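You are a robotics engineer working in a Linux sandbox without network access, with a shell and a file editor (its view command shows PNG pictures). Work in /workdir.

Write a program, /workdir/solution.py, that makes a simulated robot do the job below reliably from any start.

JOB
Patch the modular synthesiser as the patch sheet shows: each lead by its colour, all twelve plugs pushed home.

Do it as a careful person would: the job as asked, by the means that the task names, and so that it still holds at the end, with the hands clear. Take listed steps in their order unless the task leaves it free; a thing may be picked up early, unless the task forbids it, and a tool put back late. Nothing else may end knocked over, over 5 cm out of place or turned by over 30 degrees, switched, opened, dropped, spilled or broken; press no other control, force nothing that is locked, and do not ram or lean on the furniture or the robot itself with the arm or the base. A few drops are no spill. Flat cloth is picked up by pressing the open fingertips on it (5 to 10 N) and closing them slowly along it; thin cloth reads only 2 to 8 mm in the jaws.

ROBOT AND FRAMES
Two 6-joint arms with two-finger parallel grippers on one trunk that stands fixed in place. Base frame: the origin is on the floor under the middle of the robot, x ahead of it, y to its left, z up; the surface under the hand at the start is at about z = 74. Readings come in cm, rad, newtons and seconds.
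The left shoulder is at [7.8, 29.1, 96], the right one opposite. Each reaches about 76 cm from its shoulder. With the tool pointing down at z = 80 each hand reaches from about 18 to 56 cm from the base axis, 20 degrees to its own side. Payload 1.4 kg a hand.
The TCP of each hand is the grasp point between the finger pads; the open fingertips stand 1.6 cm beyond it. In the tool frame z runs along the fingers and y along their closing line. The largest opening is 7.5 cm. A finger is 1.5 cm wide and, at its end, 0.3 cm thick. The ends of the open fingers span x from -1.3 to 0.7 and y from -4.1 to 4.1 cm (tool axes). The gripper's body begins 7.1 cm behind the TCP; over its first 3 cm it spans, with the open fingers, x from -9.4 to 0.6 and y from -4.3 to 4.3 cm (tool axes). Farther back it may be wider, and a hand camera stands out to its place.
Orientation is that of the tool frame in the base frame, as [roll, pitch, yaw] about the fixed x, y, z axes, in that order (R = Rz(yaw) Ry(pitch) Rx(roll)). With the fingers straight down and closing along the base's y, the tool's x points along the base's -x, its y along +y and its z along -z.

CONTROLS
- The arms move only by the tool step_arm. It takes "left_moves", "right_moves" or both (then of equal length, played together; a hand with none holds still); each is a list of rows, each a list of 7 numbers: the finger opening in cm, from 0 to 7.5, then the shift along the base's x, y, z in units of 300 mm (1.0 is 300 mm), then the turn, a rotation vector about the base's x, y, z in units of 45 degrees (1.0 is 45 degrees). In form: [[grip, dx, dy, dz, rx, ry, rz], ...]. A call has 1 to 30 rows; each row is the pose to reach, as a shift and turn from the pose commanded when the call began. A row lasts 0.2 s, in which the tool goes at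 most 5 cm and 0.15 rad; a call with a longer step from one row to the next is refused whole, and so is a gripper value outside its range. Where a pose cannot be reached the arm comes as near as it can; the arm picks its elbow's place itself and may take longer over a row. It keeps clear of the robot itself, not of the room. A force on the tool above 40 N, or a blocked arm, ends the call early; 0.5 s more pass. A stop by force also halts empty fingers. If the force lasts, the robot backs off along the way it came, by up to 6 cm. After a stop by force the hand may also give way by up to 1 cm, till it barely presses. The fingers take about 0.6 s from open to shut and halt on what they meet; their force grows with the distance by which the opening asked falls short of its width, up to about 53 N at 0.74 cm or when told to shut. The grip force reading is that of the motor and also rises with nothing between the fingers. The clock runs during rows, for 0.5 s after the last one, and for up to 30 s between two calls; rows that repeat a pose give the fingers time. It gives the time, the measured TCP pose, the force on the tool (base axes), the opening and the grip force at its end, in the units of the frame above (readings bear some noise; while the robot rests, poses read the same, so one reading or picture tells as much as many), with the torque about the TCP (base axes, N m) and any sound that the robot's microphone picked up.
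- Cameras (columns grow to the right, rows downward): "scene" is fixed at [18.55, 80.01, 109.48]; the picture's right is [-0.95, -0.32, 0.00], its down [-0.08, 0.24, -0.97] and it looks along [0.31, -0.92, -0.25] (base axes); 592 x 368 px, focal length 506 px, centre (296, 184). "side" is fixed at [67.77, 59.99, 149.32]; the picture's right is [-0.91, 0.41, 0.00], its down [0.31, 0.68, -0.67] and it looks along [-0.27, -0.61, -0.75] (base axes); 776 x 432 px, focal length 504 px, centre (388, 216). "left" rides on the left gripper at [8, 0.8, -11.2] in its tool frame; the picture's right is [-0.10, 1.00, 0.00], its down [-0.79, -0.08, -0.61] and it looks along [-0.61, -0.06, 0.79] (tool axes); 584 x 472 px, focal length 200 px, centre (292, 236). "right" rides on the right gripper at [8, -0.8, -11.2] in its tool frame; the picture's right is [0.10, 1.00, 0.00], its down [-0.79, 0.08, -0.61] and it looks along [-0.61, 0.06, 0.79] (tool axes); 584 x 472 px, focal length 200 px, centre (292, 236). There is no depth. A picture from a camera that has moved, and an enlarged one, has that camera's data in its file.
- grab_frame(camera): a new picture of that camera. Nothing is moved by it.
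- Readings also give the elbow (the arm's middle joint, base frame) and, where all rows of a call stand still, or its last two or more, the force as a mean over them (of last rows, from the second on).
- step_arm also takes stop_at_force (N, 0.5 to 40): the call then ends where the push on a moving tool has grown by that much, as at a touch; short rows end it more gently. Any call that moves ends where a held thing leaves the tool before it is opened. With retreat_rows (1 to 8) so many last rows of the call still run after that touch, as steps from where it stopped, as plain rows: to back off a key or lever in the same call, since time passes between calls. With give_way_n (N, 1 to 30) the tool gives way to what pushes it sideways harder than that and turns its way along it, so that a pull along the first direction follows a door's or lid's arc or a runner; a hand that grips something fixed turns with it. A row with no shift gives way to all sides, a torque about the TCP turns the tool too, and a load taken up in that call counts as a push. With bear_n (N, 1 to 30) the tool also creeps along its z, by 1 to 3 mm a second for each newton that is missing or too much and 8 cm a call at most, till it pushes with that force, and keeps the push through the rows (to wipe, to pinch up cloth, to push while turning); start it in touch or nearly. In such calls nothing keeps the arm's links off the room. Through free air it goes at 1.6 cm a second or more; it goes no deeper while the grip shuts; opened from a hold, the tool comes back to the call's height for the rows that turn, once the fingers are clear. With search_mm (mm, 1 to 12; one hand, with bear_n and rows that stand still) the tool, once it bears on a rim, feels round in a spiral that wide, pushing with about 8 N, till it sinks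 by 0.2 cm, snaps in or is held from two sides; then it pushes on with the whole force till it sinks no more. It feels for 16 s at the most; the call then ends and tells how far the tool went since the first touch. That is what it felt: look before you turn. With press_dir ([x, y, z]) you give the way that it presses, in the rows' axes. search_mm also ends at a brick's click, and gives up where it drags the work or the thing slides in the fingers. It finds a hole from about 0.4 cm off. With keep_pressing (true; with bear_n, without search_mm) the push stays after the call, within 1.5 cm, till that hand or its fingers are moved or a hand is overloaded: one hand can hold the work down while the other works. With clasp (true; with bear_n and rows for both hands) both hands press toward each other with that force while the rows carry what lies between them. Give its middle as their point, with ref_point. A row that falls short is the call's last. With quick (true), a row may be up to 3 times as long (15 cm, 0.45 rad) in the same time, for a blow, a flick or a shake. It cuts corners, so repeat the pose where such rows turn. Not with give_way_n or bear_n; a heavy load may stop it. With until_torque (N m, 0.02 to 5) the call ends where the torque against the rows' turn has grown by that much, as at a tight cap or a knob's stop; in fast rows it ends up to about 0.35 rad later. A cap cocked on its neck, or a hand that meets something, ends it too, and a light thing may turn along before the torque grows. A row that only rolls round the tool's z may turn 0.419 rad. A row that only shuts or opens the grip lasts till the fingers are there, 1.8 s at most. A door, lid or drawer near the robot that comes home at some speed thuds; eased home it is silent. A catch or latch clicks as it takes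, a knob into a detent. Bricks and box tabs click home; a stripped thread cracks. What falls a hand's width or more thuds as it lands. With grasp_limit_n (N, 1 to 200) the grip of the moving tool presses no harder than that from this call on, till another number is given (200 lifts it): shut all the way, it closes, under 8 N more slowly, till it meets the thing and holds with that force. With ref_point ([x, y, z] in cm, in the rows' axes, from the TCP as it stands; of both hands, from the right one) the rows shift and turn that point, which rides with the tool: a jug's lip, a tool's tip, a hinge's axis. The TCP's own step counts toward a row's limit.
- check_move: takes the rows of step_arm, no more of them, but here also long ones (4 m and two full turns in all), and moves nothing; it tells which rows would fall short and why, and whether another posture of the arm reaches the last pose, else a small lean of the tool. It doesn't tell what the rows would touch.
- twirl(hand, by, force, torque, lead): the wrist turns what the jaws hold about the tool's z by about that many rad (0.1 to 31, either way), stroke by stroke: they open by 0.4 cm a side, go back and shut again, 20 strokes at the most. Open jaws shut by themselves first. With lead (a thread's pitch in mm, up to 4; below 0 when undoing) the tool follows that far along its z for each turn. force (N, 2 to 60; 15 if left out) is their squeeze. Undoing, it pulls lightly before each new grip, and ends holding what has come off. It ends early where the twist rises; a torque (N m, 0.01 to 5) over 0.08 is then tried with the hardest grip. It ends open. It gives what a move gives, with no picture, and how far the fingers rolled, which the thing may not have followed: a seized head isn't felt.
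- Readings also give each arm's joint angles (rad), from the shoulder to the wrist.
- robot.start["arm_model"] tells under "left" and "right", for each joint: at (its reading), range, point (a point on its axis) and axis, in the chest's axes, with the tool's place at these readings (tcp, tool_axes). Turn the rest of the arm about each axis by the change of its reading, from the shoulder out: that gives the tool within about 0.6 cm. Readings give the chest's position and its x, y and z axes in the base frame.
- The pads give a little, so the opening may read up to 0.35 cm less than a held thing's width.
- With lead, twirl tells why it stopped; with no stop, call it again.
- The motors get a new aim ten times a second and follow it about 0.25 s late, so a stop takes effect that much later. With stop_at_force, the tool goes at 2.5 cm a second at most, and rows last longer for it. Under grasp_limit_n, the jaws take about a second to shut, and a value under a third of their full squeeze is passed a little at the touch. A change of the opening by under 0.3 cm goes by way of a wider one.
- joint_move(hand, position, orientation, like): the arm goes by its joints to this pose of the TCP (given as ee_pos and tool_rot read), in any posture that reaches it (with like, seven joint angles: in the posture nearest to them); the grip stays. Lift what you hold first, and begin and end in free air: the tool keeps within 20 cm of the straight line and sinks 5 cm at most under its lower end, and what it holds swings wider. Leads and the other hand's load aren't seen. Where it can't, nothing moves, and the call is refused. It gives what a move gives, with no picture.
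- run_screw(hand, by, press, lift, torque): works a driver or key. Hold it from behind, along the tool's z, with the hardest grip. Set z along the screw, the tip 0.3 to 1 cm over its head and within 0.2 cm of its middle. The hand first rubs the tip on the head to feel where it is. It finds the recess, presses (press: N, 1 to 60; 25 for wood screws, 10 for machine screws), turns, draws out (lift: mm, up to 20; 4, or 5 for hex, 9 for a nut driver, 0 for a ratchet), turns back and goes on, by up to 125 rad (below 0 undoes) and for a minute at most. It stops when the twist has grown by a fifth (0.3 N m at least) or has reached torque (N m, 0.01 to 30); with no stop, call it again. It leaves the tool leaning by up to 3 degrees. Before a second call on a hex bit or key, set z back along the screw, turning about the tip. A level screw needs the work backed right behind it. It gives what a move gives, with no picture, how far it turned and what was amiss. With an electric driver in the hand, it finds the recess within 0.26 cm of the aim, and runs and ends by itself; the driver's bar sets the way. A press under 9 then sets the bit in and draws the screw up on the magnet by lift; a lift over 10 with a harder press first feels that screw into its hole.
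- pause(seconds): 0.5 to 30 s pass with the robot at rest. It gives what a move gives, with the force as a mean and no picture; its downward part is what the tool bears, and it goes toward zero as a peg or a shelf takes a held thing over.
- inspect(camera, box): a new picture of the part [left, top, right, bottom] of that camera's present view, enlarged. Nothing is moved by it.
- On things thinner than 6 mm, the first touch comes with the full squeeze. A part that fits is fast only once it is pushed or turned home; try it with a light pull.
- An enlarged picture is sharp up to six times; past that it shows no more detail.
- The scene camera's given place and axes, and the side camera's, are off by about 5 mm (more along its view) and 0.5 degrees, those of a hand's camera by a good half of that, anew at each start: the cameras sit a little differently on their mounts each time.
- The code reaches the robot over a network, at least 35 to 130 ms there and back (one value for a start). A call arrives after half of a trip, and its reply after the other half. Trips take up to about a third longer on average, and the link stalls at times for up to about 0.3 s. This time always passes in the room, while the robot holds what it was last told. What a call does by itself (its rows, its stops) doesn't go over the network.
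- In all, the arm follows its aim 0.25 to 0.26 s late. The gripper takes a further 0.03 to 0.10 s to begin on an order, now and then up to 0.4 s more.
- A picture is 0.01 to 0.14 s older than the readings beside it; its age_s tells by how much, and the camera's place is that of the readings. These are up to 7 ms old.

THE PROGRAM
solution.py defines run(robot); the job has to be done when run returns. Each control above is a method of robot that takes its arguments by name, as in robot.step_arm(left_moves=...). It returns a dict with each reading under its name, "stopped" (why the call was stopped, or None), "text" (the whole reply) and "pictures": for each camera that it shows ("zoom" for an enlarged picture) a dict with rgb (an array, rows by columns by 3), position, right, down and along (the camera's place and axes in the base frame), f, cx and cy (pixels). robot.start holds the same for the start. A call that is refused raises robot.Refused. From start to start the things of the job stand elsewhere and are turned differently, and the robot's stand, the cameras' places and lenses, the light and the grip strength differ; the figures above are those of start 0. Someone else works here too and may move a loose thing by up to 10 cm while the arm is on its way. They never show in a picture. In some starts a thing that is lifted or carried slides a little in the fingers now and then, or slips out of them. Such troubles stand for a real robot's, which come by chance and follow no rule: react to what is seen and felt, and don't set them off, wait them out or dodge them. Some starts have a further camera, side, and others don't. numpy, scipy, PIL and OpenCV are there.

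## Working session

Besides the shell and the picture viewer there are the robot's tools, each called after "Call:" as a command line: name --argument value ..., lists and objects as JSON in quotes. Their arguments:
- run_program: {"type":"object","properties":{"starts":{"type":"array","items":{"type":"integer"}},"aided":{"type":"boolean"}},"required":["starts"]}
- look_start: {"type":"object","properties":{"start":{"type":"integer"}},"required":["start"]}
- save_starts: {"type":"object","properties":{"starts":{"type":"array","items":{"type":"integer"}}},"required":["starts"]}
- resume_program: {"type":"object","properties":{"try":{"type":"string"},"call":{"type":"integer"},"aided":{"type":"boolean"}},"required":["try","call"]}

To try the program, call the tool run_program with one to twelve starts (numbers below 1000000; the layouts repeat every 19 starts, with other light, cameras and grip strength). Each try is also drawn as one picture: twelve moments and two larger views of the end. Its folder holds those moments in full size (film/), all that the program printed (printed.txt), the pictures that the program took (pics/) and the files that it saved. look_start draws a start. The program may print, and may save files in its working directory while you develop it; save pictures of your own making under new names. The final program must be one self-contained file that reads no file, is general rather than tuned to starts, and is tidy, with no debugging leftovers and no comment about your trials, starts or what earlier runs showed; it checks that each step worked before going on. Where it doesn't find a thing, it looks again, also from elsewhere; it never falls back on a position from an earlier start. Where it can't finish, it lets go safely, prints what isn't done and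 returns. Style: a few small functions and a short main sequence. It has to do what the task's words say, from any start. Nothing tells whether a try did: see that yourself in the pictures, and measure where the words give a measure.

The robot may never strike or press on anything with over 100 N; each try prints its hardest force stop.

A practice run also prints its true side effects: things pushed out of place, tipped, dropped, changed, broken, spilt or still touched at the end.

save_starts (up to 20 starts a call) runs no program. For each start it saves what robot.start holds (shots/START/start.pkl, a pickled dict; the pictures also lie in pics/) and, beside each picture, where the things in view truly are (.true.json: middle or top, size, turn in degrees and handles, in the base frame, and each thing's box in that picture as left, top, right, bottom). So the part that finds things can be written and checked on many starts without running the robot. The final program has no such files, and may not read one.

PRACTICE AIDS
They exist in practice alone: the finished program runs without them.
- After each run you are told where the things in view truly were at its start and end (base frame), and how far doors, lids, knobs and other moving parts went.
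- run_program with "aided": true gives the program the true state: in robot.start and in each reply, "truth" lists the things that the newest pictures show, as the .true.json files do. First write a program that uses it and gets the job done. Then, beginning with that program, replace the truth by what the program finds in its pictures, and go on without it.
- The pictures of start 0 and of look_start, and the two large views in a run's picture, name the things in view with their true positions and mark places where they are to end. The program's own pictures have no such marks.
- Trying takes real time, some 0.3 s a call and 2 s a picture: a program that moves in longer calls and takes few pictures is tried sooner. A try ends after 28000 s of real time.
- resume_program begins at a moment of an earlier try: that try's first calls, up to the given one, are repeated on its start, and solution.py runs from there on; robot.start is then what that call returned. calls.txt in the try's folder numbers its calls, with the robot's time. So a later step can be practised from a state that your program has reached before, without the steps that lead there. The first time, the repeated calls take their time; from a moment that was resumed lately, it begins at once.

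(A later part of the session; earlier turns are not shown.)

```bash
cd /workdir; cat src/c_arm.py; cat src/d_plan.py; cat src/dev.py
```

```text
# ---------------------------------------------------------------- the arms

class Trouble(Exception):
    """A step did not work."""


def gravity_torques(points, axes, tool):
    """Roughly what the arm's weight puts on its second to fifth joint, in N m."""
    masses = ((1.4, points[..., 1:3, :].mean(-2), 2), (1.0, points[..., 2:4, :].mean(-2), 3),
              (0.9, points[..., 4, :], 4), (0.7, tool.p - 7 * tool.R[..., 2], 6))
    return np.stack([sum(0.098 * kg * dot(axes[..., j, :], np.cross(Z, centre - points[..., j, :]))
                         for kg, centre, link in masses if link > j) for j in range(1, 5)], -1)


class Arm:
    """One arm, moved in the synth frame.

    The motors' readings are off by joint offsets, sag and a shift, and the camera sits askew on its mount. A Kalman
    filter learns these errors from each picture of the panel; its last six values take what is left, and fade as the
    arm moves.
    """
    OFFSETS, SAG, SHIFT, MOUNT, REST = slice(0, 6), slice(6, 10), slice(10, 13), slice(13, 19), slice(19, 25)
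    PRIOR = np.repeat([0.04, 0.002, 0.01, 1.2, 0.006, 0.25, 0.004, 0.12], [6, 3, 1, 3, 3, 3, 3, 3])

    def __init__(self, rig, hand):
        self.rig, self.hand = rig, hand
        self.lens = Picture.of(rig.robot.start["pictures"][hand])
        self.mount = self.reading().inverse() @ self.lens.pose
        self.errors, self.doubt = np.zeros(len(self.PRIOR)), np.diag(self.PRIOR ** 2)
        self.opening, self.aim, self.looks = 7.5, self.joints(), 0

    def reading(self):
        return Pose(np.array(self.rig.state[f"{self.hand}_ee_pos"]),
                    Rotation.from_euler("xyz", self.rig.state[f"{self.hand}_tool_rot"]).as_matrix())

    def joints(self):
        return joint_angles(self.hand, self.reading())

    def width(self):
        return self.rig.state[f"{self.hand}_gripper_width"]

    def joint_errors(self, q):
        sag = self.errors[self.SAG] * gravity_torques(*arm_chain(self.hand, q))
        return self.errors[self.OFFSETS] + sag @ np.eye(6)[1:5]

    def tool_error(self):
        return self.errors[self.REST] + np.r_[0, 0, 0, self.errors[self.SHIFT]]

    def pose(self, q=None):
        """The tool's true pose at these joint readings (by default the present ones)."""
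        q = self.joints() if q is None else q
        return self.rig.synth.inverse() @ arm_chain(self.hand, q + self.joint_errors(q))[2].twisted(self.tool_error())

    def joints_for(self, tool):
        """What the joints read when the tool truly is at these poses."""
        q = joint_angles(self.hand, (self.rig.synth @ tool).twisted(-self.tool_error()))
        return q - self.joint_errors(q - self.errors[self.OFFSETS])

    def camera(self, tool=None):
        return (tool or self.pose()) @ self.mount.twisted(self.errors[self.MOUNT])

    def error_slopes(self):
        """How each error twists the camera."""
        q = self.joints()
        points, axes, tool = arm_chain(self.hand, q + self.joint_errors(q))
        lens = (tool @ self.mount).p
        joints = np.hstack([axes, np.cross(axes, lens - points)]).T
        rest = np.eye(6)
        rest[3:, :3] = np.cross(np.eye(3), lens - tool.p).T
        slopes = [joints, joints[:, 1:5] * gravity_torques(points, axes, tool), np.eye(6)[:, 3:],
                  np.kron(np.eye(2), tool.R), rest]
        return np.kron(np.eye(2), self.rig.synth.R.T) @ np.hstack(slopes)

    def zoom(self, at=None, radius=None):
        return self.rig.photograph(self.hand, replace(self.lens, pose=self.camera()), at, radius)

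    def look(self):
        """A picture, corrected by the panel in it; the arm's errors are learnt from that."""
        picture, slopes = self.zoom(), self.error_slopes()
        expected = slopes @ self.doubt @ slopes.T
        found = picture.pose.p[2] > 2.5 and locate_camera(picture, expected + spread(0.002, 0.05))
        if found:
            gain = self.doubt @ slopes.T @ np.linalg.inv(expected + 4 * found[1] + 1e-8 * np.eye(6))
            self.errors += gain @ found[0]
            self.doubt -= gain @ slopes @ self.doubt
            self.doubt = (self.doubt + self.doubt.T) / 2
            self.looks += 1
            picture.pose = self.camera()
        if found and picture.pose.p[2] > 15 and table_colour(picture) is not None:
            picture.white = self.lens.white = table_colour(picture)
        keep(self.hand, picture, self, 'located' if found else 'UNLOCATED')  # DEV
        return picture

    def play(self, rows, opening=None, **options):
        """Play rows of joint angles; tells why the call was stopped, if it was."""
        self.opening = self.opening if opening is None else opening
        twists = arm_chain(self.hand, self.aim)[2].twist_to(arm_chain(self.hand, np.array(rows))[2])
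        moves = np.column_stack([np.full(len(rows), self.opening), twists[:, 3:] / 30, twists[:, :3] / (np.pi / 4)])
        before = self.reading()
        self.rig.state = self.rig.robot.step_arm(**{f"{self.hand}_moves": moves.tolist()}, **options)
        stopped = self.rig.state["stopped"]
        self.aim = self.joints() if stopped else rows[-1]
        moved = before.twist_to(self.reading())
        fade = np.ones(len(self.PRIOR))
        fade[self.REST] = np.exp(-norm(moved[:3]) / 0.8 - norm(moved[3:]) / 20 - 0.01)
        self.errors *= fade
        self.doubt = self.doubt * np.outer(fade, fade) + np.diag((1 - fade ** 2) * self.PRIOR ** 2)
        played(self, len(rows))  # DEV
        return stopped

    def steer(self, aims, speed=4.0, **options):
        """Lead the aim through these joint angles, by `speed` cm a row at most."""
        aims = np.vstack([self.aim, aims])
        fine = np.vstack([np.linspace(a, b, 10, endpoint=False) for a, b in zip(aims, aims[1:])] + [aims[-1]])
        tools = arm_chain(self.hand, fine)[2]
        steps = tools[:-1].twist_to(tools[1:])
        times = np.r_[0, np.cumsum(np.maximum(norm(steps[:, :3]) / 0.135, norm(steps[:, 3:]) / speed) + 1e-6)]
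        ticks = np.linspace(0, times[-1], int(np.ceil(times[-1])) + 1)[1:]
        rows = np.column_stack([np.interp(ticks, times, angles) for angles in fine.T])
        for part in np.array_split(rows, (len(rows) + 19) // 20):
            stopped = self.play(part, **options)
            if stopped:
                return stopped
        return None

    def follow(self, path, speed=4.0, **options):
        """Go through joint angles, aiming ahead of each joint by what its friction holds it back."""
        path = np.vstack([self.joints(), path])
        ahead = [np.clip(self.aim - path[0], -SLACK, SLACK)]
        for move in np.diff(path, axis=0):
            ahead.append(np.where(abs(move) > 0.0015, SLACK * np.sign(move), ahead[-1]))
        stopped = self.steer((path + ahead)[1:], speed, **options)
        if stopped:
            raise Trouble(f"the {self.hand} arm was stopped on its way")

    def move(self, *goals, speed=2.0, **options):
        """Go straight from pose to pose."""
        path = []
        for start, goal in zip((self.pose(),) + goals, goals):
            twist = start.twist_to(goal)
            shares = np.linspace(0, 1, 2 + int(norm(twist[3:]) / 2.5 + norm(twist[:3]) / 0.2))[1:]
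            path.extend(self.joints_for(start.twisted(np.outer(shares, twist))))
        self.follow(np.clip(path, JOINT_LOW, JOINT_HIGH), speed, **options)

    def settle(self, goal, tolerance=0.1, tries=3):
        """Go to a nearby pose and correct until the fingertips rest within `tolerance` of their place."""
        for _ in range(tries):
            if norm(self.pose().outer(FINGERTIP[None]) - goal.outer(FINGERTIP[None]))[0] > tolerance:
                self.move(goal, speed=1.5)
        note('settle', self.pose().twist_to(goal)[3:], np.degrees(self.pose().twist_to(goal)[:3]))  # DEV

    def pushing_aim(self, tool, force):
        """The aim with which the soft joints hold the tool at a pose while it pushes down with `force`."""
        q = self.joints_for(tool)
        points, axes, at = arm_chain(self.hand, q)
        return q - force * np.cross(axes, at.outer(FINGERTIP[None]) - points)[..., 2] / STIFFNESS

    def set_opening(self, opening):
        self.play([self.aim], opening)
        return self.width()


class Rig:
    """The robot, its last readings, and what is known of the synth."""

    def __init__(self, robot):
        self.robot, self.state = robot, robot.start
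        self.synth = None  # its pose in the base frame
        self.scene = None  # the scene camera's view in the synth frame
        self.seated = {}  # jack: the colour of the plug in it
        self.arms = [Arm(self, hand) for hand in HANDS]
        self.busy = None  # the arm that is over the table
        self.random = np.random.default_rng(0)

    def photograph(self, camera, view, at=None, radius=None):
        """A picture from a camera whose whole `view` is known, enlarged to show `radius` around the point `at`."""
        if at is None:
            data = self.robot.grab_frame(camera=camera)["pictures"][camera]
        else:
            half = view.size * np.clip(radius * view.scale(at) / view.size.min(), 1 / 12, 1 / 2)
            middle = np.clip(view.pixels(at[None])[0], half, view.size - half)
            box = [int(round(edge)) for edge in (*(middle - half), *(middle + half))]
            data = self.robot.inspect(camera=camera, box=box)["pictures"]["zoom"]
        return replace(Picture.of(data), pose=view.pose, white=view.white)


# ---------------------------------------------------------------- planning

OPEN = 2.2  # the jaws' opening around a plug
ARCH = 11.0  # how high a plugged lead stands over the panel
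TIPS = 12
CASE = (-5.8, -22.3, -9), (8.1, 22.3, 0)


def gripper_spheres(hand, opening):
    """Spheres (x, y, z, radius) that outline the gripper in the tool frame; the first TIPS are on its fingertips.

    An open fingertip has a radius below zero, as it may rest on what a plug lies on.
    """
    spheres = [(x, side * (gap / 2 + 0.3), 1.6, radius) for gap, radius in ((1.1, 0), (opening, -0.3))
               for x in (-0.45, 0.7) for side in (1, -1)]
    for z in (0.5, -0.6, -1.6, -2.6, -3.6, -4.8, -6):
        back = np.interp(z, (-4.8, -3.1, 1.6), (-9.5, -5, -0.45))
        thickness = np.interp(z, (-5.3, -1, 1.6), (2.1, 0.65, 0.3))
        spheres += [(x, side * (opening / 2 + thickness), z, 0)
                    for x in np.linspace(back, 0.7, 2 + int(-back / 2)) for side in (1, -1)]
    spheres += [(*point, 0.2) for point in grid(np.linspace(-9.4, 0.6, 5), np.linspace(-4.3, 4.3, 4), [-7.1])]
    spheres += [(*point, 0.2) for point in grid([-9.4, -4.4, 0.6], [-4.3, 4.3], [-10])]
    spheres += [(-4.4, 0, -12, 3.3), (-4.4, 0, -17, 6)]
    side = 0.8 if hand == "left" else -0.8
    return np.float32(spheres + [(1.5, side, -11.2, 0.7), (4.5, side, -11.2, 0.7), (8, side, -11.2, 1.6)])


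def room_distance(rig, points, stand=18.0, spare=None):
    """How far points are from the table, the synth and its plugs (but the one in `spare`), and the things around."""
    points = np.float32(points)
    boxes = [CASE, ((3.2, -20.5, -9), (5, 20.5, 1.6)), ((-14, -36, -9), (11, -27, -2.5))]
    boxes += [(JACKS[jack] - 0.65, JACKS[jack] + [0.65, 0.65, 4.0]) for jack in rig.seated if jack != spare]
    in_base = np.float32(rig.synth.outer(points.reshape(-1, 3))).reshape(points.shape)
    in_base[..., 1] = abs(in_base[..., 1])
    return np.min([points[..., 2] - TABLE, 0.94 * (stand - points[..., 0]) + 0.34 * (points[..., 2] - TABLE),
                   box_distance(in_base, (-20, -1, 76), (17.5, 45.5, 86)), box_distance(in_base, (-2, 23, 76), (14, 37, 125)),
                   *(box_distance(points, *box) for box in boxes)], 0)


def clearances(arm, tools, opening=OPEN, **room):
    """How far each sphere of the gripper is from the room, at each pose."""
    spheres = gripper_spheres(arm.hand, opening)
    return room_distance(arm.rig, tools.outer(spheres[:, :3]), **room) - spheres[:, 3]


def brushing(arm, tools):
    """How deep the gripper is among the plugged leads' arches, at each pose."""
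    spheres = gripper_spheres(arm.hand, OPEN)[::-3]
    points, depth = np.float32(tools.outer(spheres[:, :3])), np.zeros(tools.p.shape[:-1])
    for colour in set(arm.rig.seated.values()):
        ends = np.array([JACKS[jack] for jack, held in arm.rig.seated.items() if held == colour])
        if len(ends) == 2:
            inside = spheres[:, 3] - box_distance(points, ends.min(0) - [2, 2, 0], ends.max(0) + [2, 2, ARCH])
            depth += np.clip(inside, 0, 2).mean(-1)
    return depth


def plan_way(arm, goal, tether=None, stand=18.0):
    """Joint angles that lead to a tool pose, clear of the room; a tether (place, length) keeps the fingertips near."""
    start, end = arm.joints(), arm.joints_for(goal)
    offsets = np.vstack([grid([0, -5], [0], [0, 3, 7, 12, 18]), [-10, 0, 3]])
    first, last = (np.clip(arm.joints_for(pose.shifted(offsets)), JOINT_LOW, JOINT_HIGH) for pose in (arm.pose(), goal))
    ways = np.array([[start, a, b, end] for a in first for b in last])
    along = np.concatenate([np.linspace(ways[:, k], ways[:, k + 1], count, axis=1) for k, count in enumerate((4, 12, 4))], 1)
    tools = arm.pose(along.reshape(-1, 6))
    tools = Pose(tools.p.reshape(len(ways), -1, 3), tools.R.reshape(len(ways), -1, 3, 3))
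    costs = norm(np.diff(tools.p, axis=1)).sum(1) / 25 + 1.5 * brushing(arm, tools).sum(1)
    if tether:
        costs += 2 * np.maximum(norm(tools.p - tether[0]).max(1) - tether[1], 0)
    best = np.inf, None
    for k in np.argsort(costs):
        if costs[k] < best[0]:
            room = clearances(arm, tools[k], arm.opening, stand=stand).min(1)
            wanted = np.minimum(np.minimum(room[0] + 0.4 * norm(tools.p[k] - tools.p[k, 0]), 3.5),
                                room[-1] + 0.4 * norm(tools.p[k] - tools.p[k, -1]))
            best = min(best, (costs[k] + 3 * np.maximum(wanted - room, 0).max(), k))
    note('way', 'cost %.1f (%.1f)' % (best[0], costs[best[1]]), offsets[best[1] // len(offsets)], offsets[best[1] % len(offsets)])  # DEV
    return ways[best[1], 1:]


def plan_view(arm, targets, eye):
    """A tool pose from which the camera, about at `eye`, sees most of the targets past the gripper; and its merit."""
    rng, count = arm.rig.random, 5000
    q = rng.uniform(JOINT_LOW, JOINT_HIGH, (count, 6))
    toward = arm.rig.synth.outer(eye[None])[0] - SHOULDERS[arm.hand]
    q[:, :5] = q[:, :5] * [0, 0, 0, 0.65, 0.6] + [np.arctan2(toward[1], toward[0]), 0.5, 1.5, 0.5, 0]
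    R = arm.rig.synth.R.T @ arm_chain(arm.hand, q)[2].R
    eyes = eye + rng.normal(0, [3, 5, 3], (count, 3))
    tools = Pose(eyes - R @ arm.mount.p, R)
    q = arm.joints_for(tools)
    tools, q, eyes = (values[joint_margin(q) > 0.05] for values in (tools, q, eyes))
    if not len(q):
        return None, -np.inf
    blind = np.zeros(arm.lens.size[::-1], np.float32)
    outline = arm.lens.pixels(gripper_spheres(arm.hand, OPEN + 1)[:-5, :3], arm.mount)
    outline = np.vstack([outline, outline + [0, 400]])
    cv2.fillConvexPoly(blind, cv2.convexHull(np.int32(outline)), 1)

    def seen(points):
        pixels = arm.lens.pixels(points, arm.camera(tools))
        sight = points + np.array([0.05, 0.1, 0.2])[:, None, None, None] * (eyes[:, None] - points)
        unhidden = (box_distance(sight, *CASE) > 0).all(0)
        return (arm.lens.shows(pixels, 25) & (sample(blind, pixels) == 0) & unhidden).mean(1)

    merit = (10 * seen(targets) + 4 * np.minimum(seen(np.array(list(JACKS.values()))), 0.5)
             - norm(eyes - eye) / 8 - 0.4 * abs(q - arm.joints()).max(1))
    best = np.argsort(-merit)[:60]
    merit = merit[best] + np.minimum(clearances(arm, tools[best]).min(1) - 6, 0) - 5 * brushing(arm, tools[best])
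    return tools[best[np.argmax(merit)]], merit.max()


@dataclass
class Grip:
    """A way to take a plug: its pose in the shut jaws, the tool's pose, the way back from there, and the opening."""
    arm: Arm
    plug: Pose
    held: Pose
    tool: Pose
    back: np.ndarray
    opening: float
    merit: float


def held_plug(angle, depth):
    """A plug in the tool frame, at `angle` from the fingers toward the camera, their tips `depth` past its axis."""
    pin = np.stack([np.sin(angle), 0 * angle, np.cos(angle)], -1)
    side = np.cross(Y, pin)
    sunk = np.sign(angle) * (depth - 0.575 * abs(np.cos(angle)))
    return Pose(FINGERTIP + 0.15 * pin + sunk[..., None] * side, np.stack([side, Y + 0 * pin, pin], -1))


def spun(plug, rolls):
    return plug @ Pose(np.zeros((len(rolls), 3)), turn(np.outer(rolls, Z)))


def stand_behind(plug):
    """Where the patch sheet's stand may begin."""
    return max(18.0, plug.p[0] + 2.5)


def best_grip(arm, plug, angles, skew, bonus, spare=None):
    """The best grip on a plug, or None.

    It is sought over the roll about the plug, the plug's angle in the jaws (in the range `angles`, each worth
    bonus(angle)), the jaws' skew to the plug, the fingertips' depth, and a shift aside that keeps a finger off a wall.
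    """
    rng, room = arm.rig.random, dict(spare=spare, stand=stand_behind(plug))
    low, high = np.array([[-4, 4], angles, [-skew, skew], [0.05, 0.75], [-0.9, 0.9]]).T

    def grips(options):
        roll, angle, skews, depth, aside = options.T
        held = held_plug(angle, depth)
        lying = spun(plug, roll) @ Pose(np.outer(aside, Y), turn(np.outer(skews, X)))
        back = unit(lying.R[..., 0] * np.sign(angle)[:, None] - 0.3 * aside[:, None] * lying.R[..., 1])
        return held, lying @ held.inverse(), back

    def merits(options):
        _, tools, back = grips(options)
        _, angle, skews, depth, aside = options.T
        q, rise = arm.joints_for(tools), tools.shifted(2.5 * back)
        margin = np.minimum(joint_margin(q), joint_margin(arm.joints_for(rise)) + 0.05)
        gaps = clearances(arm, tools, OPEN + 2 * np.median(abs(skews)), **room)
        fault = (np.maximum(-gaps.min(1), 0) + 5 * np.maximum(-margin, 0)
                 + np.maximum(1.5 - room_distance(arm.rig, plug.p + 4 * back, **room), 0))
        return (bonus(angle) + 4 * np.minimum(margin, 0.2) + 2 * np.minimum(gaps[:, TIPS:].min(1), 0.7)
                + 3 * np.minimum(depth, 0.6) + 0.5 * depth - 1.5 * abs(skews) - abs(aside) - 12 * fault
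                - 2 * brushing(arm, tools) - 0.1 * abs(q - arm.joints()).max(1)), fault

    options = rng.uniform(low, high, (12000 if skew else 3000, 5)) * [1, 1, 1, 1, 0.5]
    reach = joint_margin(joint_angles(arm.hand, arm.rig.synth @ grips(options)[1]))
    options = options[(reach > -0.06) & (bonus(options[:, 1]) > -9)][:500]
    if not len(options):
        return None
    for size in (0.2, 0.12, 0.07, 0.04, 0.02):
        best = options[np.argsort(-merits(options)[0])[:8]]
        nearby = best[rng.integers(len(best), size=130)] + size * rng.normal(0, [0.7, 0.8, 1, 1.2, 2.5], (130, 5))
        options = np.clip(np.vstack([best, nearby]), low, high)
    merit, fault = merits(options)
    k = np.argmax(merit)
    held, tool, back = (value[k] for value in grips(options))
    grip = Grip(arm, plug, held, tool, back, OPEN + 2 * abs(options[k, 2]), merit[k])
    grip.text = '%s phi%d roll%d skew%d e%.2f aside%.2f gap%.2f fault%.2f m%.1f' % (arm.hand[0], np.degrees(options[k, 1]), np.degrees(np.arccos(back[2])), np.degrees(options[k, 2]), options[k, 3], options[k, 4], clearances(arm, tool[None], grip.opening, **room)[0, TIPS:].min(), fault[k], merit[k])  # DEV
    return grip if fault[k] < (0.35 if skew else 0.05) else None


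def best_seat(arm, held, jack):
    """The best of a held plug's poses when it is home in a jack, and its merit."""
    plugs = spun(pointing(JACKS[jack] + FACE * Z, -Z), np.radians(np.arange(0, 360, 6)))
    tools = plugs @ held.inverse()
    ahead = unit(tools.R[..., 2] * [1, 1, 0])
    plugs, tools, ahead = (values[ahead[:, 0] > 0] for values in (plugs, tools, ahead))
    margin = np.min([joint_margin(arm.joints_for(tools.shifted(by))) for by in (0 * Z, 6 * Z, -4 * ahead)]
                    + [joint_margin(arm.pushing_aim(tools, 18)) + 0.1], 0)
    gap = clearances(arm, tools, spare=jack)[:, TIPS:].min(1)
    merit = 4 * np.minimum(margin, 0.2) + 2 * np.minimum(gap - 0.9, 0) - 2 * brushing(arm, tools) + 0.8 * ahead[:, 0]
    merit[(margin < 0.01) | (gap < 0.1)] = -10
    return plugs[np.argmax(merit)], merit.max()


def inserting_grips(arm, plugs, jack, spare=None):
    """For each plug, the best grip with which the arm can both take it and push it into the jack, or None."""
    angles = np.radians([25, 40, 52, 60, 66, 71, 75])
    worth = np.array([best_seat(arm, held_plug(angle, 0.55), jack)[1] for angle in angles])
    worth = np.where(worth > -10, worth - 3 * (angles - np.radians(48)) ** 2, -200)
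    return [best_grip(arm, plug, angles[[0, -1]], 0, lambda angle: np.interp(angle, angles, worth), spare) for plug in plugs]


def carrying_grip(arm, plug):
    return best_grip(arm, plug, (-2.6, 2.6), 0.7, lambda angle: -20.0 * (abs(angle) < 0.4))


def best_place(grip, clutter, other, length):
    """Where to lay a held plug so that it can be taken again for inserting, or None.

    It lies clear of the `clutter` of other leads, and points away from the jack `other` if its lead is plugged in there.
    """
    arm = grip.arm
    x, y, yaw = grid([-18, -16.5, -15, -13.5, -12, -3.3, -2.3], np.arange(-20, 21, 2), np.radians(np.arange(0, 360, 15))).T
    pins = heading(yaw)
    plugs = Pose(np.stack([x, y, np.where(x > -5, 0, TABLE) + PLUG_RADIUS], 1), np.stack([Z + 0 * pins, np.cross(pins, Z), pins], -1))
    if other is None:
        tail = plugs.p - (length + 2) * pins
        merit = -0.4 * np.maximum(abs(tail[:, 1]) - 20, 0) - 4 * abs(pins[:, 0])
    else:
        away = (plugs.p - other) * [1, 1, 0]
        merit = 6 * (dot(unit(away), pins) - 1) - 0.3 * abs(norm(away) - (length - 9)) - 3 * np.maximum(norm(away) - length + 6, 0)
    flip = Pose(0 * Z, turn(np.pi * Z * (grip.held.R[0, 2] < 0)))
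    tools, again = plugs @ flip @ grip.held.inverse(), plugs @ held_plug(np.radians(66), 0.5).inverse()
    margin = np.minimum(*(joint_margin(arm.joints_for(poses)) for poses in (tools, again)))
    some = np.flatnonzero(margin > 0.03)
    some = some[np.argsort(-merit[some])[:300]]
    merit = merit[some] + 4 * np.minimum(margin[some], 0.2)
    for poses in (tools[some], again[some]):
        merit += 6 * np.minimum(clearances(arm, poses)[:, TIPS:].min(1) - 0.5, 0) - 2 * brushing(arm, poses)
    merit += np.minimum(norm(plugs.p[some, None] - clutter).min(1, initial=9), 2.2)
    note('place', plugs.p[some[np.argmax(merit)]], pins[some[np.argmax(merit)]], '%.1f' % merit.max()) if len(some) else None  # DEV
    return (plugs @ flip)[some[np.argmax(merit)]] if len(some) else None

import pickle, time as _time
np.set_printoptions(precision=2, suppress=True, linewidth=170)
LOG = []; RIG = []
def note(*a):
    print('%6.1f' % (RIG[0].state['clock'] if RIG else 0), *a, flush=True)
def keep(cam, picture, arm=None, tag=''):
    n = len(LOG); LOG.append(1)
    d = dict(cam=cam, tag=tag, rgb=cv2.imencode('.png', picture.rgb)[1], p=picture.pose.p, R=picture.pose.R, f=picture.f, centre=picture.centre, located=getattr(picture, 'located', None))
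    if arm: d.update(tool=(arm.pose().p, arm.pose().R), read=(arm.reading().p, arm.reading().R), opening=arm.opening, errors=arm.errors.copy(), doubt=arm.doubt.copy())
    if RIG: d.update(synth=(RIG[0].synth.p, RIG[0].synth.R), clock=RIG[0].state['clock'])
    with open('log.pkl', 'ab') as f: pickle.dump(d, f)
    note('pic', n, cam, tag)
def watch(rig, cam, at, radius, tag=''):
    if cam not in rig.robot.start['pictures']: return
    v = Picture.of(rig.robot.start['pictures'][cam]); v.pose = rig.synth.inverse() @ v.pose
    keep(cam, rig.photograph(cam, v, np.array(at, float), radius), tag=tag)
def truth(rig, colour=None):
    T = rig.state.get('truth') or []
    return [(t['name'][:-5], rig.synth.inner(np.array([t['centre']]))[0], t['yaw'], t['tilt']) for t in T if 'plug' in t['name'] and (colour is None or colour in t['name'])]
```

```bash
cd /workdir; cat dev/lib.py; cat dev/t10.py; cat dev/sh.py; cat dev/u.py; ls runs runs/009* ; cat dev/e6.py
```

```text
import sys,glob; sys.path.insert(0,'/workdir/dev')
from u import *
from sh import readlog,img
for f in sorted(glob.glob('/workdir/src/[a-y]_*.py'))+['/workdir/src/dev.py']: exec(compile(open(f).read(),f,'exec'))
def keep(*a,**k): pass
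def pic(e): 
    p=Picture(img(e),Pose(e['p'],e['R']),e['f'],e['centre']); return p
def start(i): return pickle.load(open(f'/workdir/shots/{i}/start.pkl','rb'))
def draw_plug(p,plug,ok=None,o=None,k=1):
    if o is None: o=(255*(p.rgb/255.)**.75).astype(np.uint8).copy()
    uv=p.pixels(plug_outline(plug,p.pose.p)[0])
    for j,u in enumerate(uv):
        cv2.circle(o,(int(u[0]*16-8),int(u[1]*16-8)),int(32*k),(0,255,0) if ok is None or ok[j] else (255,0,255),-1,cv2.LINE_AA,4)
    u=p.pixels(plug.outer(np.array([[0,0,2.4]])))[0]; cv2.circle(o,(int(u[0]*16-8),int(u[1]*16-8)),int(48*k),(0,255,255),1,cv2.LINE_AA,4)
    return o
def table_white(p):
    g=np.array([[x,y,-5] for x in np.arange(-21,-8,1.) for y in np.arange(-24,24,1.)]); uv=p.pixels(g); uv=uv[p.shows(uv,2)]
    return np.median(sample(p.rgb,uv),0)
exec(open('/workdir/dev/lib.py').read())
import time
S=pickle.load(open('dev/synths.pkl','rb'))
class Rb: pass
def mkrig(i):
    r=Rb(); r.start=start(i); rig=Rig(r); rig.synth=Pose(S[i][0],S[i][1])
    for a in rig.arms: a.errors[3]=.05
    return rig
def plugs(i,rig):
    st=rig.robot.start; T={}
    for cam in st['pictures']:
        for t in json.load(open(f'shots/{i}/pics/000_{cam}.true.json'))['things']:
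            if 'plug' in t['name']: T[(t['name'][:-5],tuple(t['centre']))]=t['yaw']
    out={}
    for (n,c),yaw in T.items(): out.setdefault(n,[]).append(rig.synth.inner(np.array([c]))[0])
    for cam in st['pictures']:
        for t in json.load(open(f'shots/{i}/pics/000_{cam}.true.json'))['things']:
            if t['name'] in('orange patch lead','green patch lead'):
                a,b=rig.synth.inner(np.unique(np.array(t['corners']),axis=0)); out[t['name'].split()[0]]=[a+2.2*unit(a-b),b+2.2*unit(b-a)]
    return {n:[pointing(a,a-b) for a,b in (v,v[::-1])] for n,v in out.items() if len(v)==2}
def desc(g): return g.text if g else '-'
if __name__=='__main__':
  for i in range(19):
    rig=mkrig(i); line=[]; t=time.time()
    for c,P in plugs(i,rig).items():
        if c not in sys.argv[1:]: continue
        G=[g for a in rig.arms for j in LEADS[c][2:] for g in inserting_grips(a,P,j)]
        g=max([g for g in G if g],key=lambda g:g.merit,default=None)
        s=c[0]+':'+desc(g)
        if not g:
            G=[carrying_grip(a,p) for a in rig.arms for p in P]; g=max([g for g in G if g],key=lambda g:g.merit,default=None); s+='CARRY '+desc(g)
        line.append(s.ljust(72))
    print(i,' | '.join(sorted(line)),round(time.time()-t,1))
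#!/usr/bin/env python3
# sh.py run [idx...]  montage of logged pictures
import sys; sys.path.insert(0,'/workdir/dev')
from u import *
def readlog(run):
    L=[]
    with open(glob.glob(f'/workdir/runs/{run}*/log.pkl')[-1],'rb') as f:
        while True:
            try: L.append(pickle.load(f))
            except EOFError: break
    return L
def img(e): return cv2.imdecode(e['rgb'],1)
if __name__=='__main__':
    L=readlog(sys.argv[1]); idx=[]
    for a in sys.argv[2:]:
        if '-' in a: x,y=a.split('-'); idx+=range(int(x),min(len(L),int(y)+1))
        else: idx.append(int(a))
    idx=idx or range(len(L)); n=len(idx); cols=min(n,3 if n<=6 else 4 if n<=12 else 5 if n<=20 else 6 if n<=30 else 8)
    ims=[img(L[i]) for i in idx]; ims=[cv2.resize(i,None,fx=584/i.shape[1],fy=584/i.shape[1],interpolation=cv2.INTER_AREA) for i in ims]
    ims=[(255*(i/255.)**0.75).astype(np.uint8) for i in ims]
    save('a',mont(ims,cols,min(1,1700/584/cols),[f"{i} {L[i]['tag']}" for i in idx]))
import cv2, json, numpy as np, pickle, glob, sys
from scipy.spatial.transform import Rotation as Rot
sys.path.insert(0,'/workdir/dev')
from mont import mont
np.set_printoptions(precision=3,suppress=True,linewidth=160)
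def load(path):
    path=path.replace('.png','')
    p=json.load(open(path+'.json'))
    p={k:(np.array(v) if isinstance(v,list) else v) for k,v in p.items()}
    p['rgb']=cv2.imread(path+'.png')[:,:,::-1].copy()
    return p
def proj(p,X):
    d=np.asarray(X,float)-p['position']
    z=d@p['along']
    return np.stack([p['cx']+p['f']*(d@p['right'])/z,p['cy']+p['f']*(d@p['down'])/z],-1)
def ray(p,uv):
    uv=np.asarray(uv,float)
    d=p['along']+((uv[...,0]-p['cx'])/p['f'])[...,None]*p['right']+((uv[...,1]-p['cy'])/p['f'])[...,None]*p['down']
    return d/np.linalg.norm(d,axis=-1,keepdims=True)
def save(name,rgb): cv2.imwrite('/workdir/view/'+name+'.png',np.ascontiguousarray(rgb[:,:,::-1]))
def ortho(p,x0,x1,y0,y1,z,ppc):
    xs=np.arange(x1,x0,-1/ppc); ys=np.arange(y1,y0,-1/ppc)
    X=np.stack(np.broadcast_arrays(xs[:,None],ys[None,:],z),-1)
    uv=(proj(p,X)-0.5).astype(np.float32)
    return cv2.remap(p['rgb'],uv[...,0],uv[...,1],cv2.INTER_CUBIC)
runs:
002_start1
003_start0
004_start0
005_start0
005_start19
006_start0
007_start0
008_start0
008_start105
008_start20
008_start46
009_start0

runs/009_start0:
calls.txt
film
film.png
log.pkl
pics
printed.txt
solution.py
D=[]
def st(arm,tag,I=None):
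    s=arm.rig.state; h=arm.hand
    t=I.twist_to(arm.pose()); F=s.get(h+'_mean force',s[h+'_ft_force'])
    D.append(dict(h=h,tag=tag,qc=arm.aim,q=arm.joints(),F=F,M=s[h+'_moment']))
    note(tag,'d',t[3:],'rot',np.degrees(t[:3]).round(1),'F',F,'M',s[h+'_moment'],[ (k,v) for k,v in s.items() if not k.startswith(('left_','right_','chest','clock','text','pictures','truth','stopped','left j','right j'))])
def run(robot):
    rig=Rig(robot); RIG.append(rig); rig.synth=Pose(np.array([54.05,8.0,79.]),turn(0.012*Z)); L,Rr=rig.arms; r=np.radians
    L.set_opening(2.4)
    L.move(Pose(np.array([-12,7,14.]),tool_axes(-X,Z,r(90)))); L.look()
    L.move(Pose(np.array([-4,10,10.]),tool_axes(-Z,-X,r(55)))); L.look()
    phi=r(60); c=rig.synth.inner(np.array([[33.0,17.6,74.6]]))[0]; d=heading(r(90.3)); F=c+1.0*d
    d_t=np.array([np.sin(phi),0,np.cos(phi)]); u_t=np.array([np.cos(phi),0,-np.sin(phi)])
    F_t=np.array([.7,0,1.6])+.4*d_t-.1*u_t
    R=tool_axes(d,Z,phi); G=Pose(F-R@F_t,R)
    L.move(G.shifted(12*Z)); L.move(G.shifted(3*Z)); L.look(); L.settle(G.shifted(2*Z),tries=2)
    L.settle(G,tries=2)
    L.set_opening(0)
    L.move(G.shifted(10*Z))
    J=JACKS['SEQ PITCH']; R=tool_axes(-Z,-X,phi); I=Pose(J-R@F_t,R)
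    L.move(I.shifted(9*Z-3*X)); L.move(I.shifted(6*Z)); L.look(); L.look(L.pose().outer(F_t[None])[0],2.5,False)
    L.settle(I.shifted(2.5*Z)); watch(rig,'scene',J+Z,2); c=truth(rig,'red')[0][1]; note(truth(rig,'red')[:1])
    off=(c-L.pose().outer(F_t[None])[0])*[1,1,0]; note('off',off); I=I.shifted(-off)
    L.settle(I.shifted(1.7*Z),.06); watch(rig,'scene',J+Z,2); note(truth(rig,'red')[:1]); st(L,'hover',I)
    for z in (1.3,1.0,.7,.4): L.move(I.shifted(z*Z),.5); st(L,'down',I)
    watch(rig,'scene',J+Z,2); note(truth(rig,'red')[:1])
    def push(f):
        z=(L.pose().p-I.p)[2]; q=L.joints_for(I.shifted(z*Z)); pts,ax,T=arm_chain('left',q)
        qc=q+np.cross(ax,T.p-pts)@(-f*Z)/STIFFNESS
        L.play(np.vstack([np.linspace(L.aim,qc,4)[1:],qc,qc])); st(L,'push %d'%f,I)
    for f in (3,6,9,12,15,18,22,26):
        push(f)
        if rig.state['left_mean force'][2]>28: break
    watch(rig,'scene',J+Z,2); note(truth(rig,'red')[:1]); L.look(J+Z,2.5,False)
    for f in (15,6,0,-3,-6,-9,-12,-15,-18):
        push(f)
        if (L.pose().p-I.p)[2]>1.0: break
    watch(rig,'scene',J+Z,2); note(truth(rig,'red')[:1])
    pickle.dump(D,open('d.pkl','wb'))
```

View /workdir/start0/pics/000_side.png

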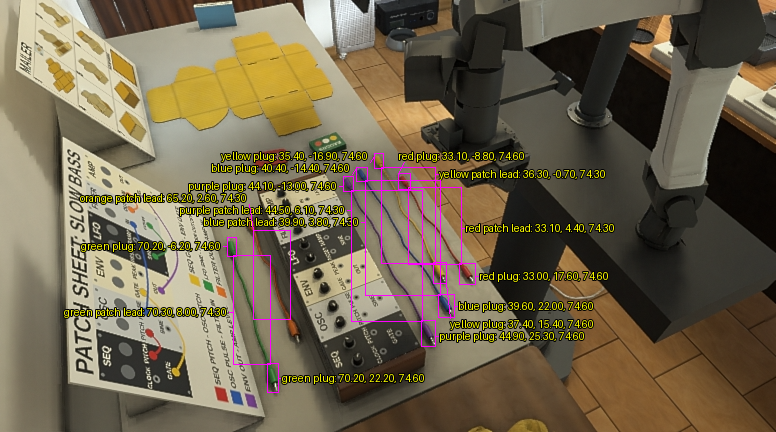

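View /workdir/start0/pics/000_scene.png

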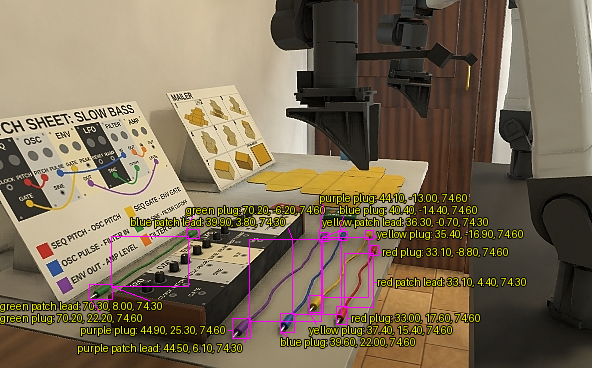

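View /workdir/runs/009_start0/film.png

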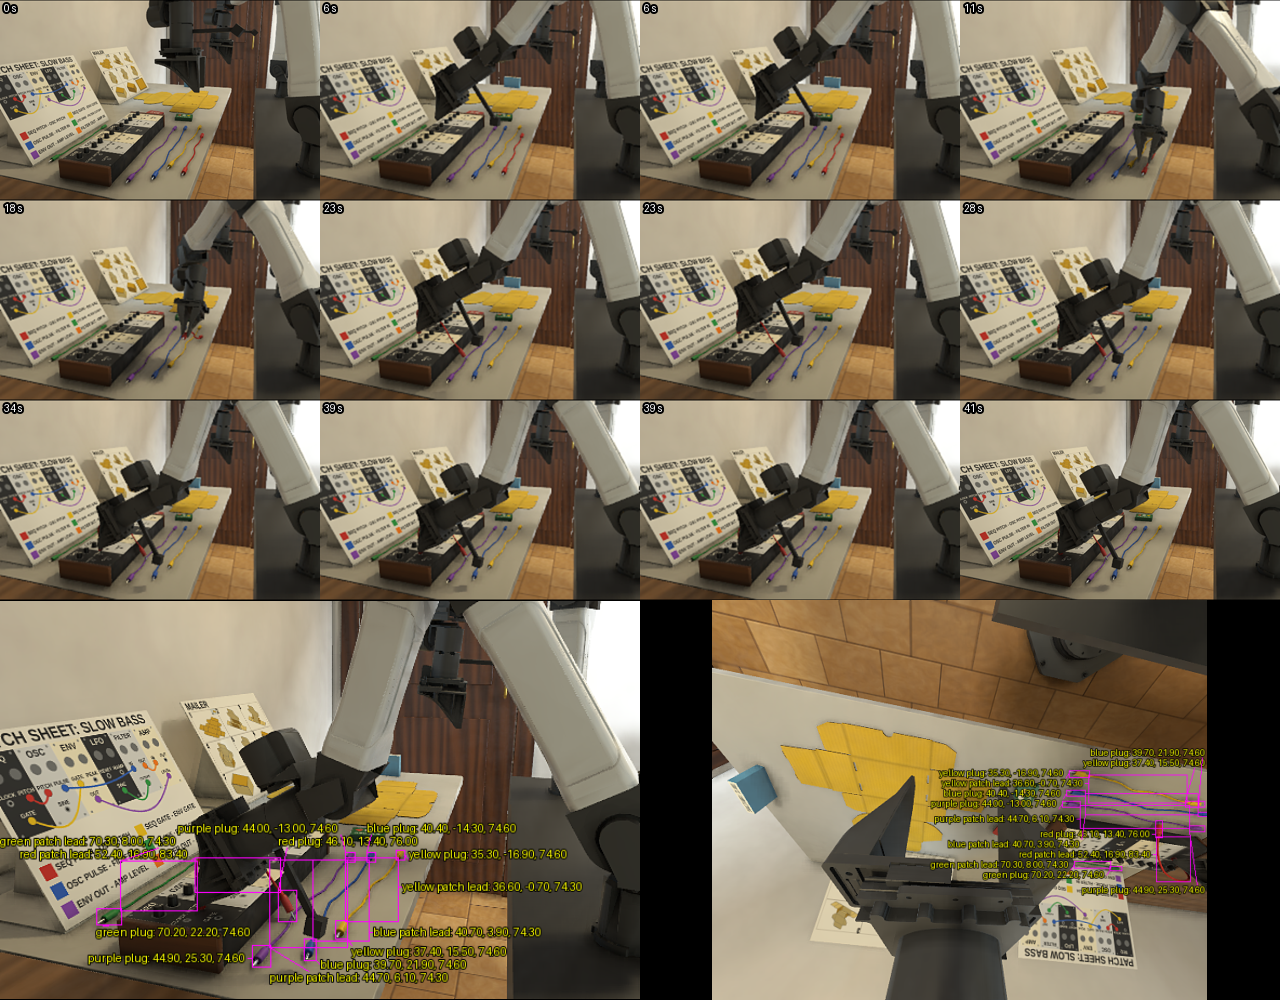

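```bash
cd /workdir; cat runs/009_start0/printed.txt | cut -c1-200 | tail -50; cat runs/009_start0/calls.txt | cut -c1-150 | head -30; python3 dev/sh.py 009
```

```text
  14.3 settle [-0.06  0.03 -0.38] [ 0.05  0.19 -0.01]
  15.1 settle [-0.05  0.11 -0.39] [-0.01  0.09  0.11]
  22.4 panel 178 315 70 150 doubt 2.9 [0.06 0.08 0.03] [0.12 0.05 0.02]
  22.4 pic 3 left 
  22.4 pic 4 left 
  24.2 settle [ 0.26 -0.11  0.26] [-0.12 -0.84 -0.  ]
  24.9 settle [0.07 0.05 0.12] [-0.19 -0.25 -0.21]
  25.7 settle [-0.11 -0.06 -0.05] [-0.07  0.13  0.18]
  26.5 settle [ 0.23 -0.    0.19] [-0.24 -0.37  0.04]
  26.5 pic 5 scene 
  26.5 [('red', array([-0.06, 16.  ,  3.  ]), 7.0, 1)]
  26.5 off [0.18 0.24 0.  ]
  27.6 settle [ 0.22 -0.12  0.1 ] [-0.28 -0.24 -0.24]
  28.4 settle [-0.02 -0.01  0.04] [ 0.1  -0.08 -0.06]
  28.4 pic 6 scene 
  28.4 [('red', array([ 0.04, 15.9 ,  2.4 ]), 7.0, 0)]
  28.4 hover d [0.02 0.01 1.66] rot [-0.1  0.1  0.1] F [-0.3, 0.6, 1.3] M [-0.01, -0.01, -0.01] []
  29.6 down d [ 0.07 -0.08  1.51] rot [-0.  -0.7 -0.1] F [-1.5, 0.6, 1.0] M [-0.02, -0.01, 0.0] []
  30.6 down d [0.12 0.15 1.4 ] rot [-0.2 -0.6  0.1] F [-6.2, -0.3, 5.4] M [0.01, 0.12, 0.03] []
  31.4 down d [ 0.09 -0.04  1.4 ] rot [-0.1 -0.7 -0. ] F [-8.2, 0.6, 7.6] M [0.03, 0.19, 0.02] []
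  32.1 down d [ 0.1  -0.02  1.36] rot [-0.  -0.7  0.1] F [-10.0, 1.1, 9.7] M [0.04, 0.26, -0.01] []
  32.1 pic 7 scene 
  32.1 [('red', array([ 0.14, 15.8 ,  2.3 ]), 7.0, 1)]
  33.8 push 3 d [-0.05  0.05  1.28] rot [ 0. -0.  0.] F [1.78, -0.49, 1.06] M [-0.02, -0.09, 0.05] []
  35.4 push 6 d [-0.13  0.    1.15] rot [-0.   0.1 -0. ] F [3.06, -0.07, 2.87] M [0.03, -0.16, -0.01] []
  37.0 push 9 d [-0.19 -0.07  0.6 ] rot [ 0.   0.6 -0.1] F [5.14, -0.57, 3.8] M [0.03, -0.22, -0.01] []
  39.1 STOP stopped in row 5 (left hand): the arm was blocked; the commanded pose is now the measured one
  39.1 push 12 d [-0.02  0.01  0.51] rot [0.1 0.2 0.1] F [2.41, -0.35, 8.87] M [-0.02, -0.1, 0.01] [('stops so far', 1)]
  41.1 STOP stopped in row 5 (left hand): the arm was blocked; the commanded pose is now the measured one
  41.1 push 15 d [-0.    0.05  0.23] rot [0.  0.2 0. ] F [2.42, -0.55, 11.77] M [0.02, -0.06, -0.02] [('heard', 'snap'), ('stops so far', 2)]
Traceback (most recent call last):
  File "solution.py", line 491, in run
    push(f)
    ~~~~^^^
  File "solution.py", line 489, in push
    L.play(np.vstack([np.linspace(L.aim,qc,4)[1:],qc,qc])); st(L,'push %d'%f,I)
    ~~~~~~^^^^^^^^^^^^^^^^^^^^^^^^^^^^^^^^^^^^^^^^^^^^^^^^
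  File "solution.py", line 365, in play
    self.rig.state = self.rig.robot.step_arm(**{f"{self.hand}_moves": moves.tolist()}, **options)
                     ~~~~~~~~~~~~~~~~~~~~~~~^^^^^^^^^^^^^^^^^^^^^^^^^^^^^^^^^^^^^^^^^^^^^^^^^^^^^
Refused: row 1 steps farther than a row can; nothing moved
1 1.2 s step_arm
2 2.8 s step_arm
3 2.9 s grab_frame
4 5.7 s step_arm
5 5.8 s grab_frame
6 10.1 s step_arm
7 11.5 s step_arm
8 11.5 s grab_frame
9 12.5 s step_arm
10 13.3 s step_arm
11 14.3 s step_arm
12 15.1 s step_arm
13 16.3 s step_arm
14 17.6 s step_arm
15 21.4 s step_arm
16 22.4 s step_arm
17 22.5 s grab_frame
18 22.8 s inspect
19 24.2 s step_arm
20 24.9 s step_arm
21 25.7 s step_arm
22 26.5 s step_arm
23 26.6 s inspect
24 27.6 s step_arm
25 28.4 s step_arm
26 28.4 s inspect
27 29.6 s step_arm
28 30.6 s step_arm
29 31.4 s step_arm
30 32.1 s step_arm
```

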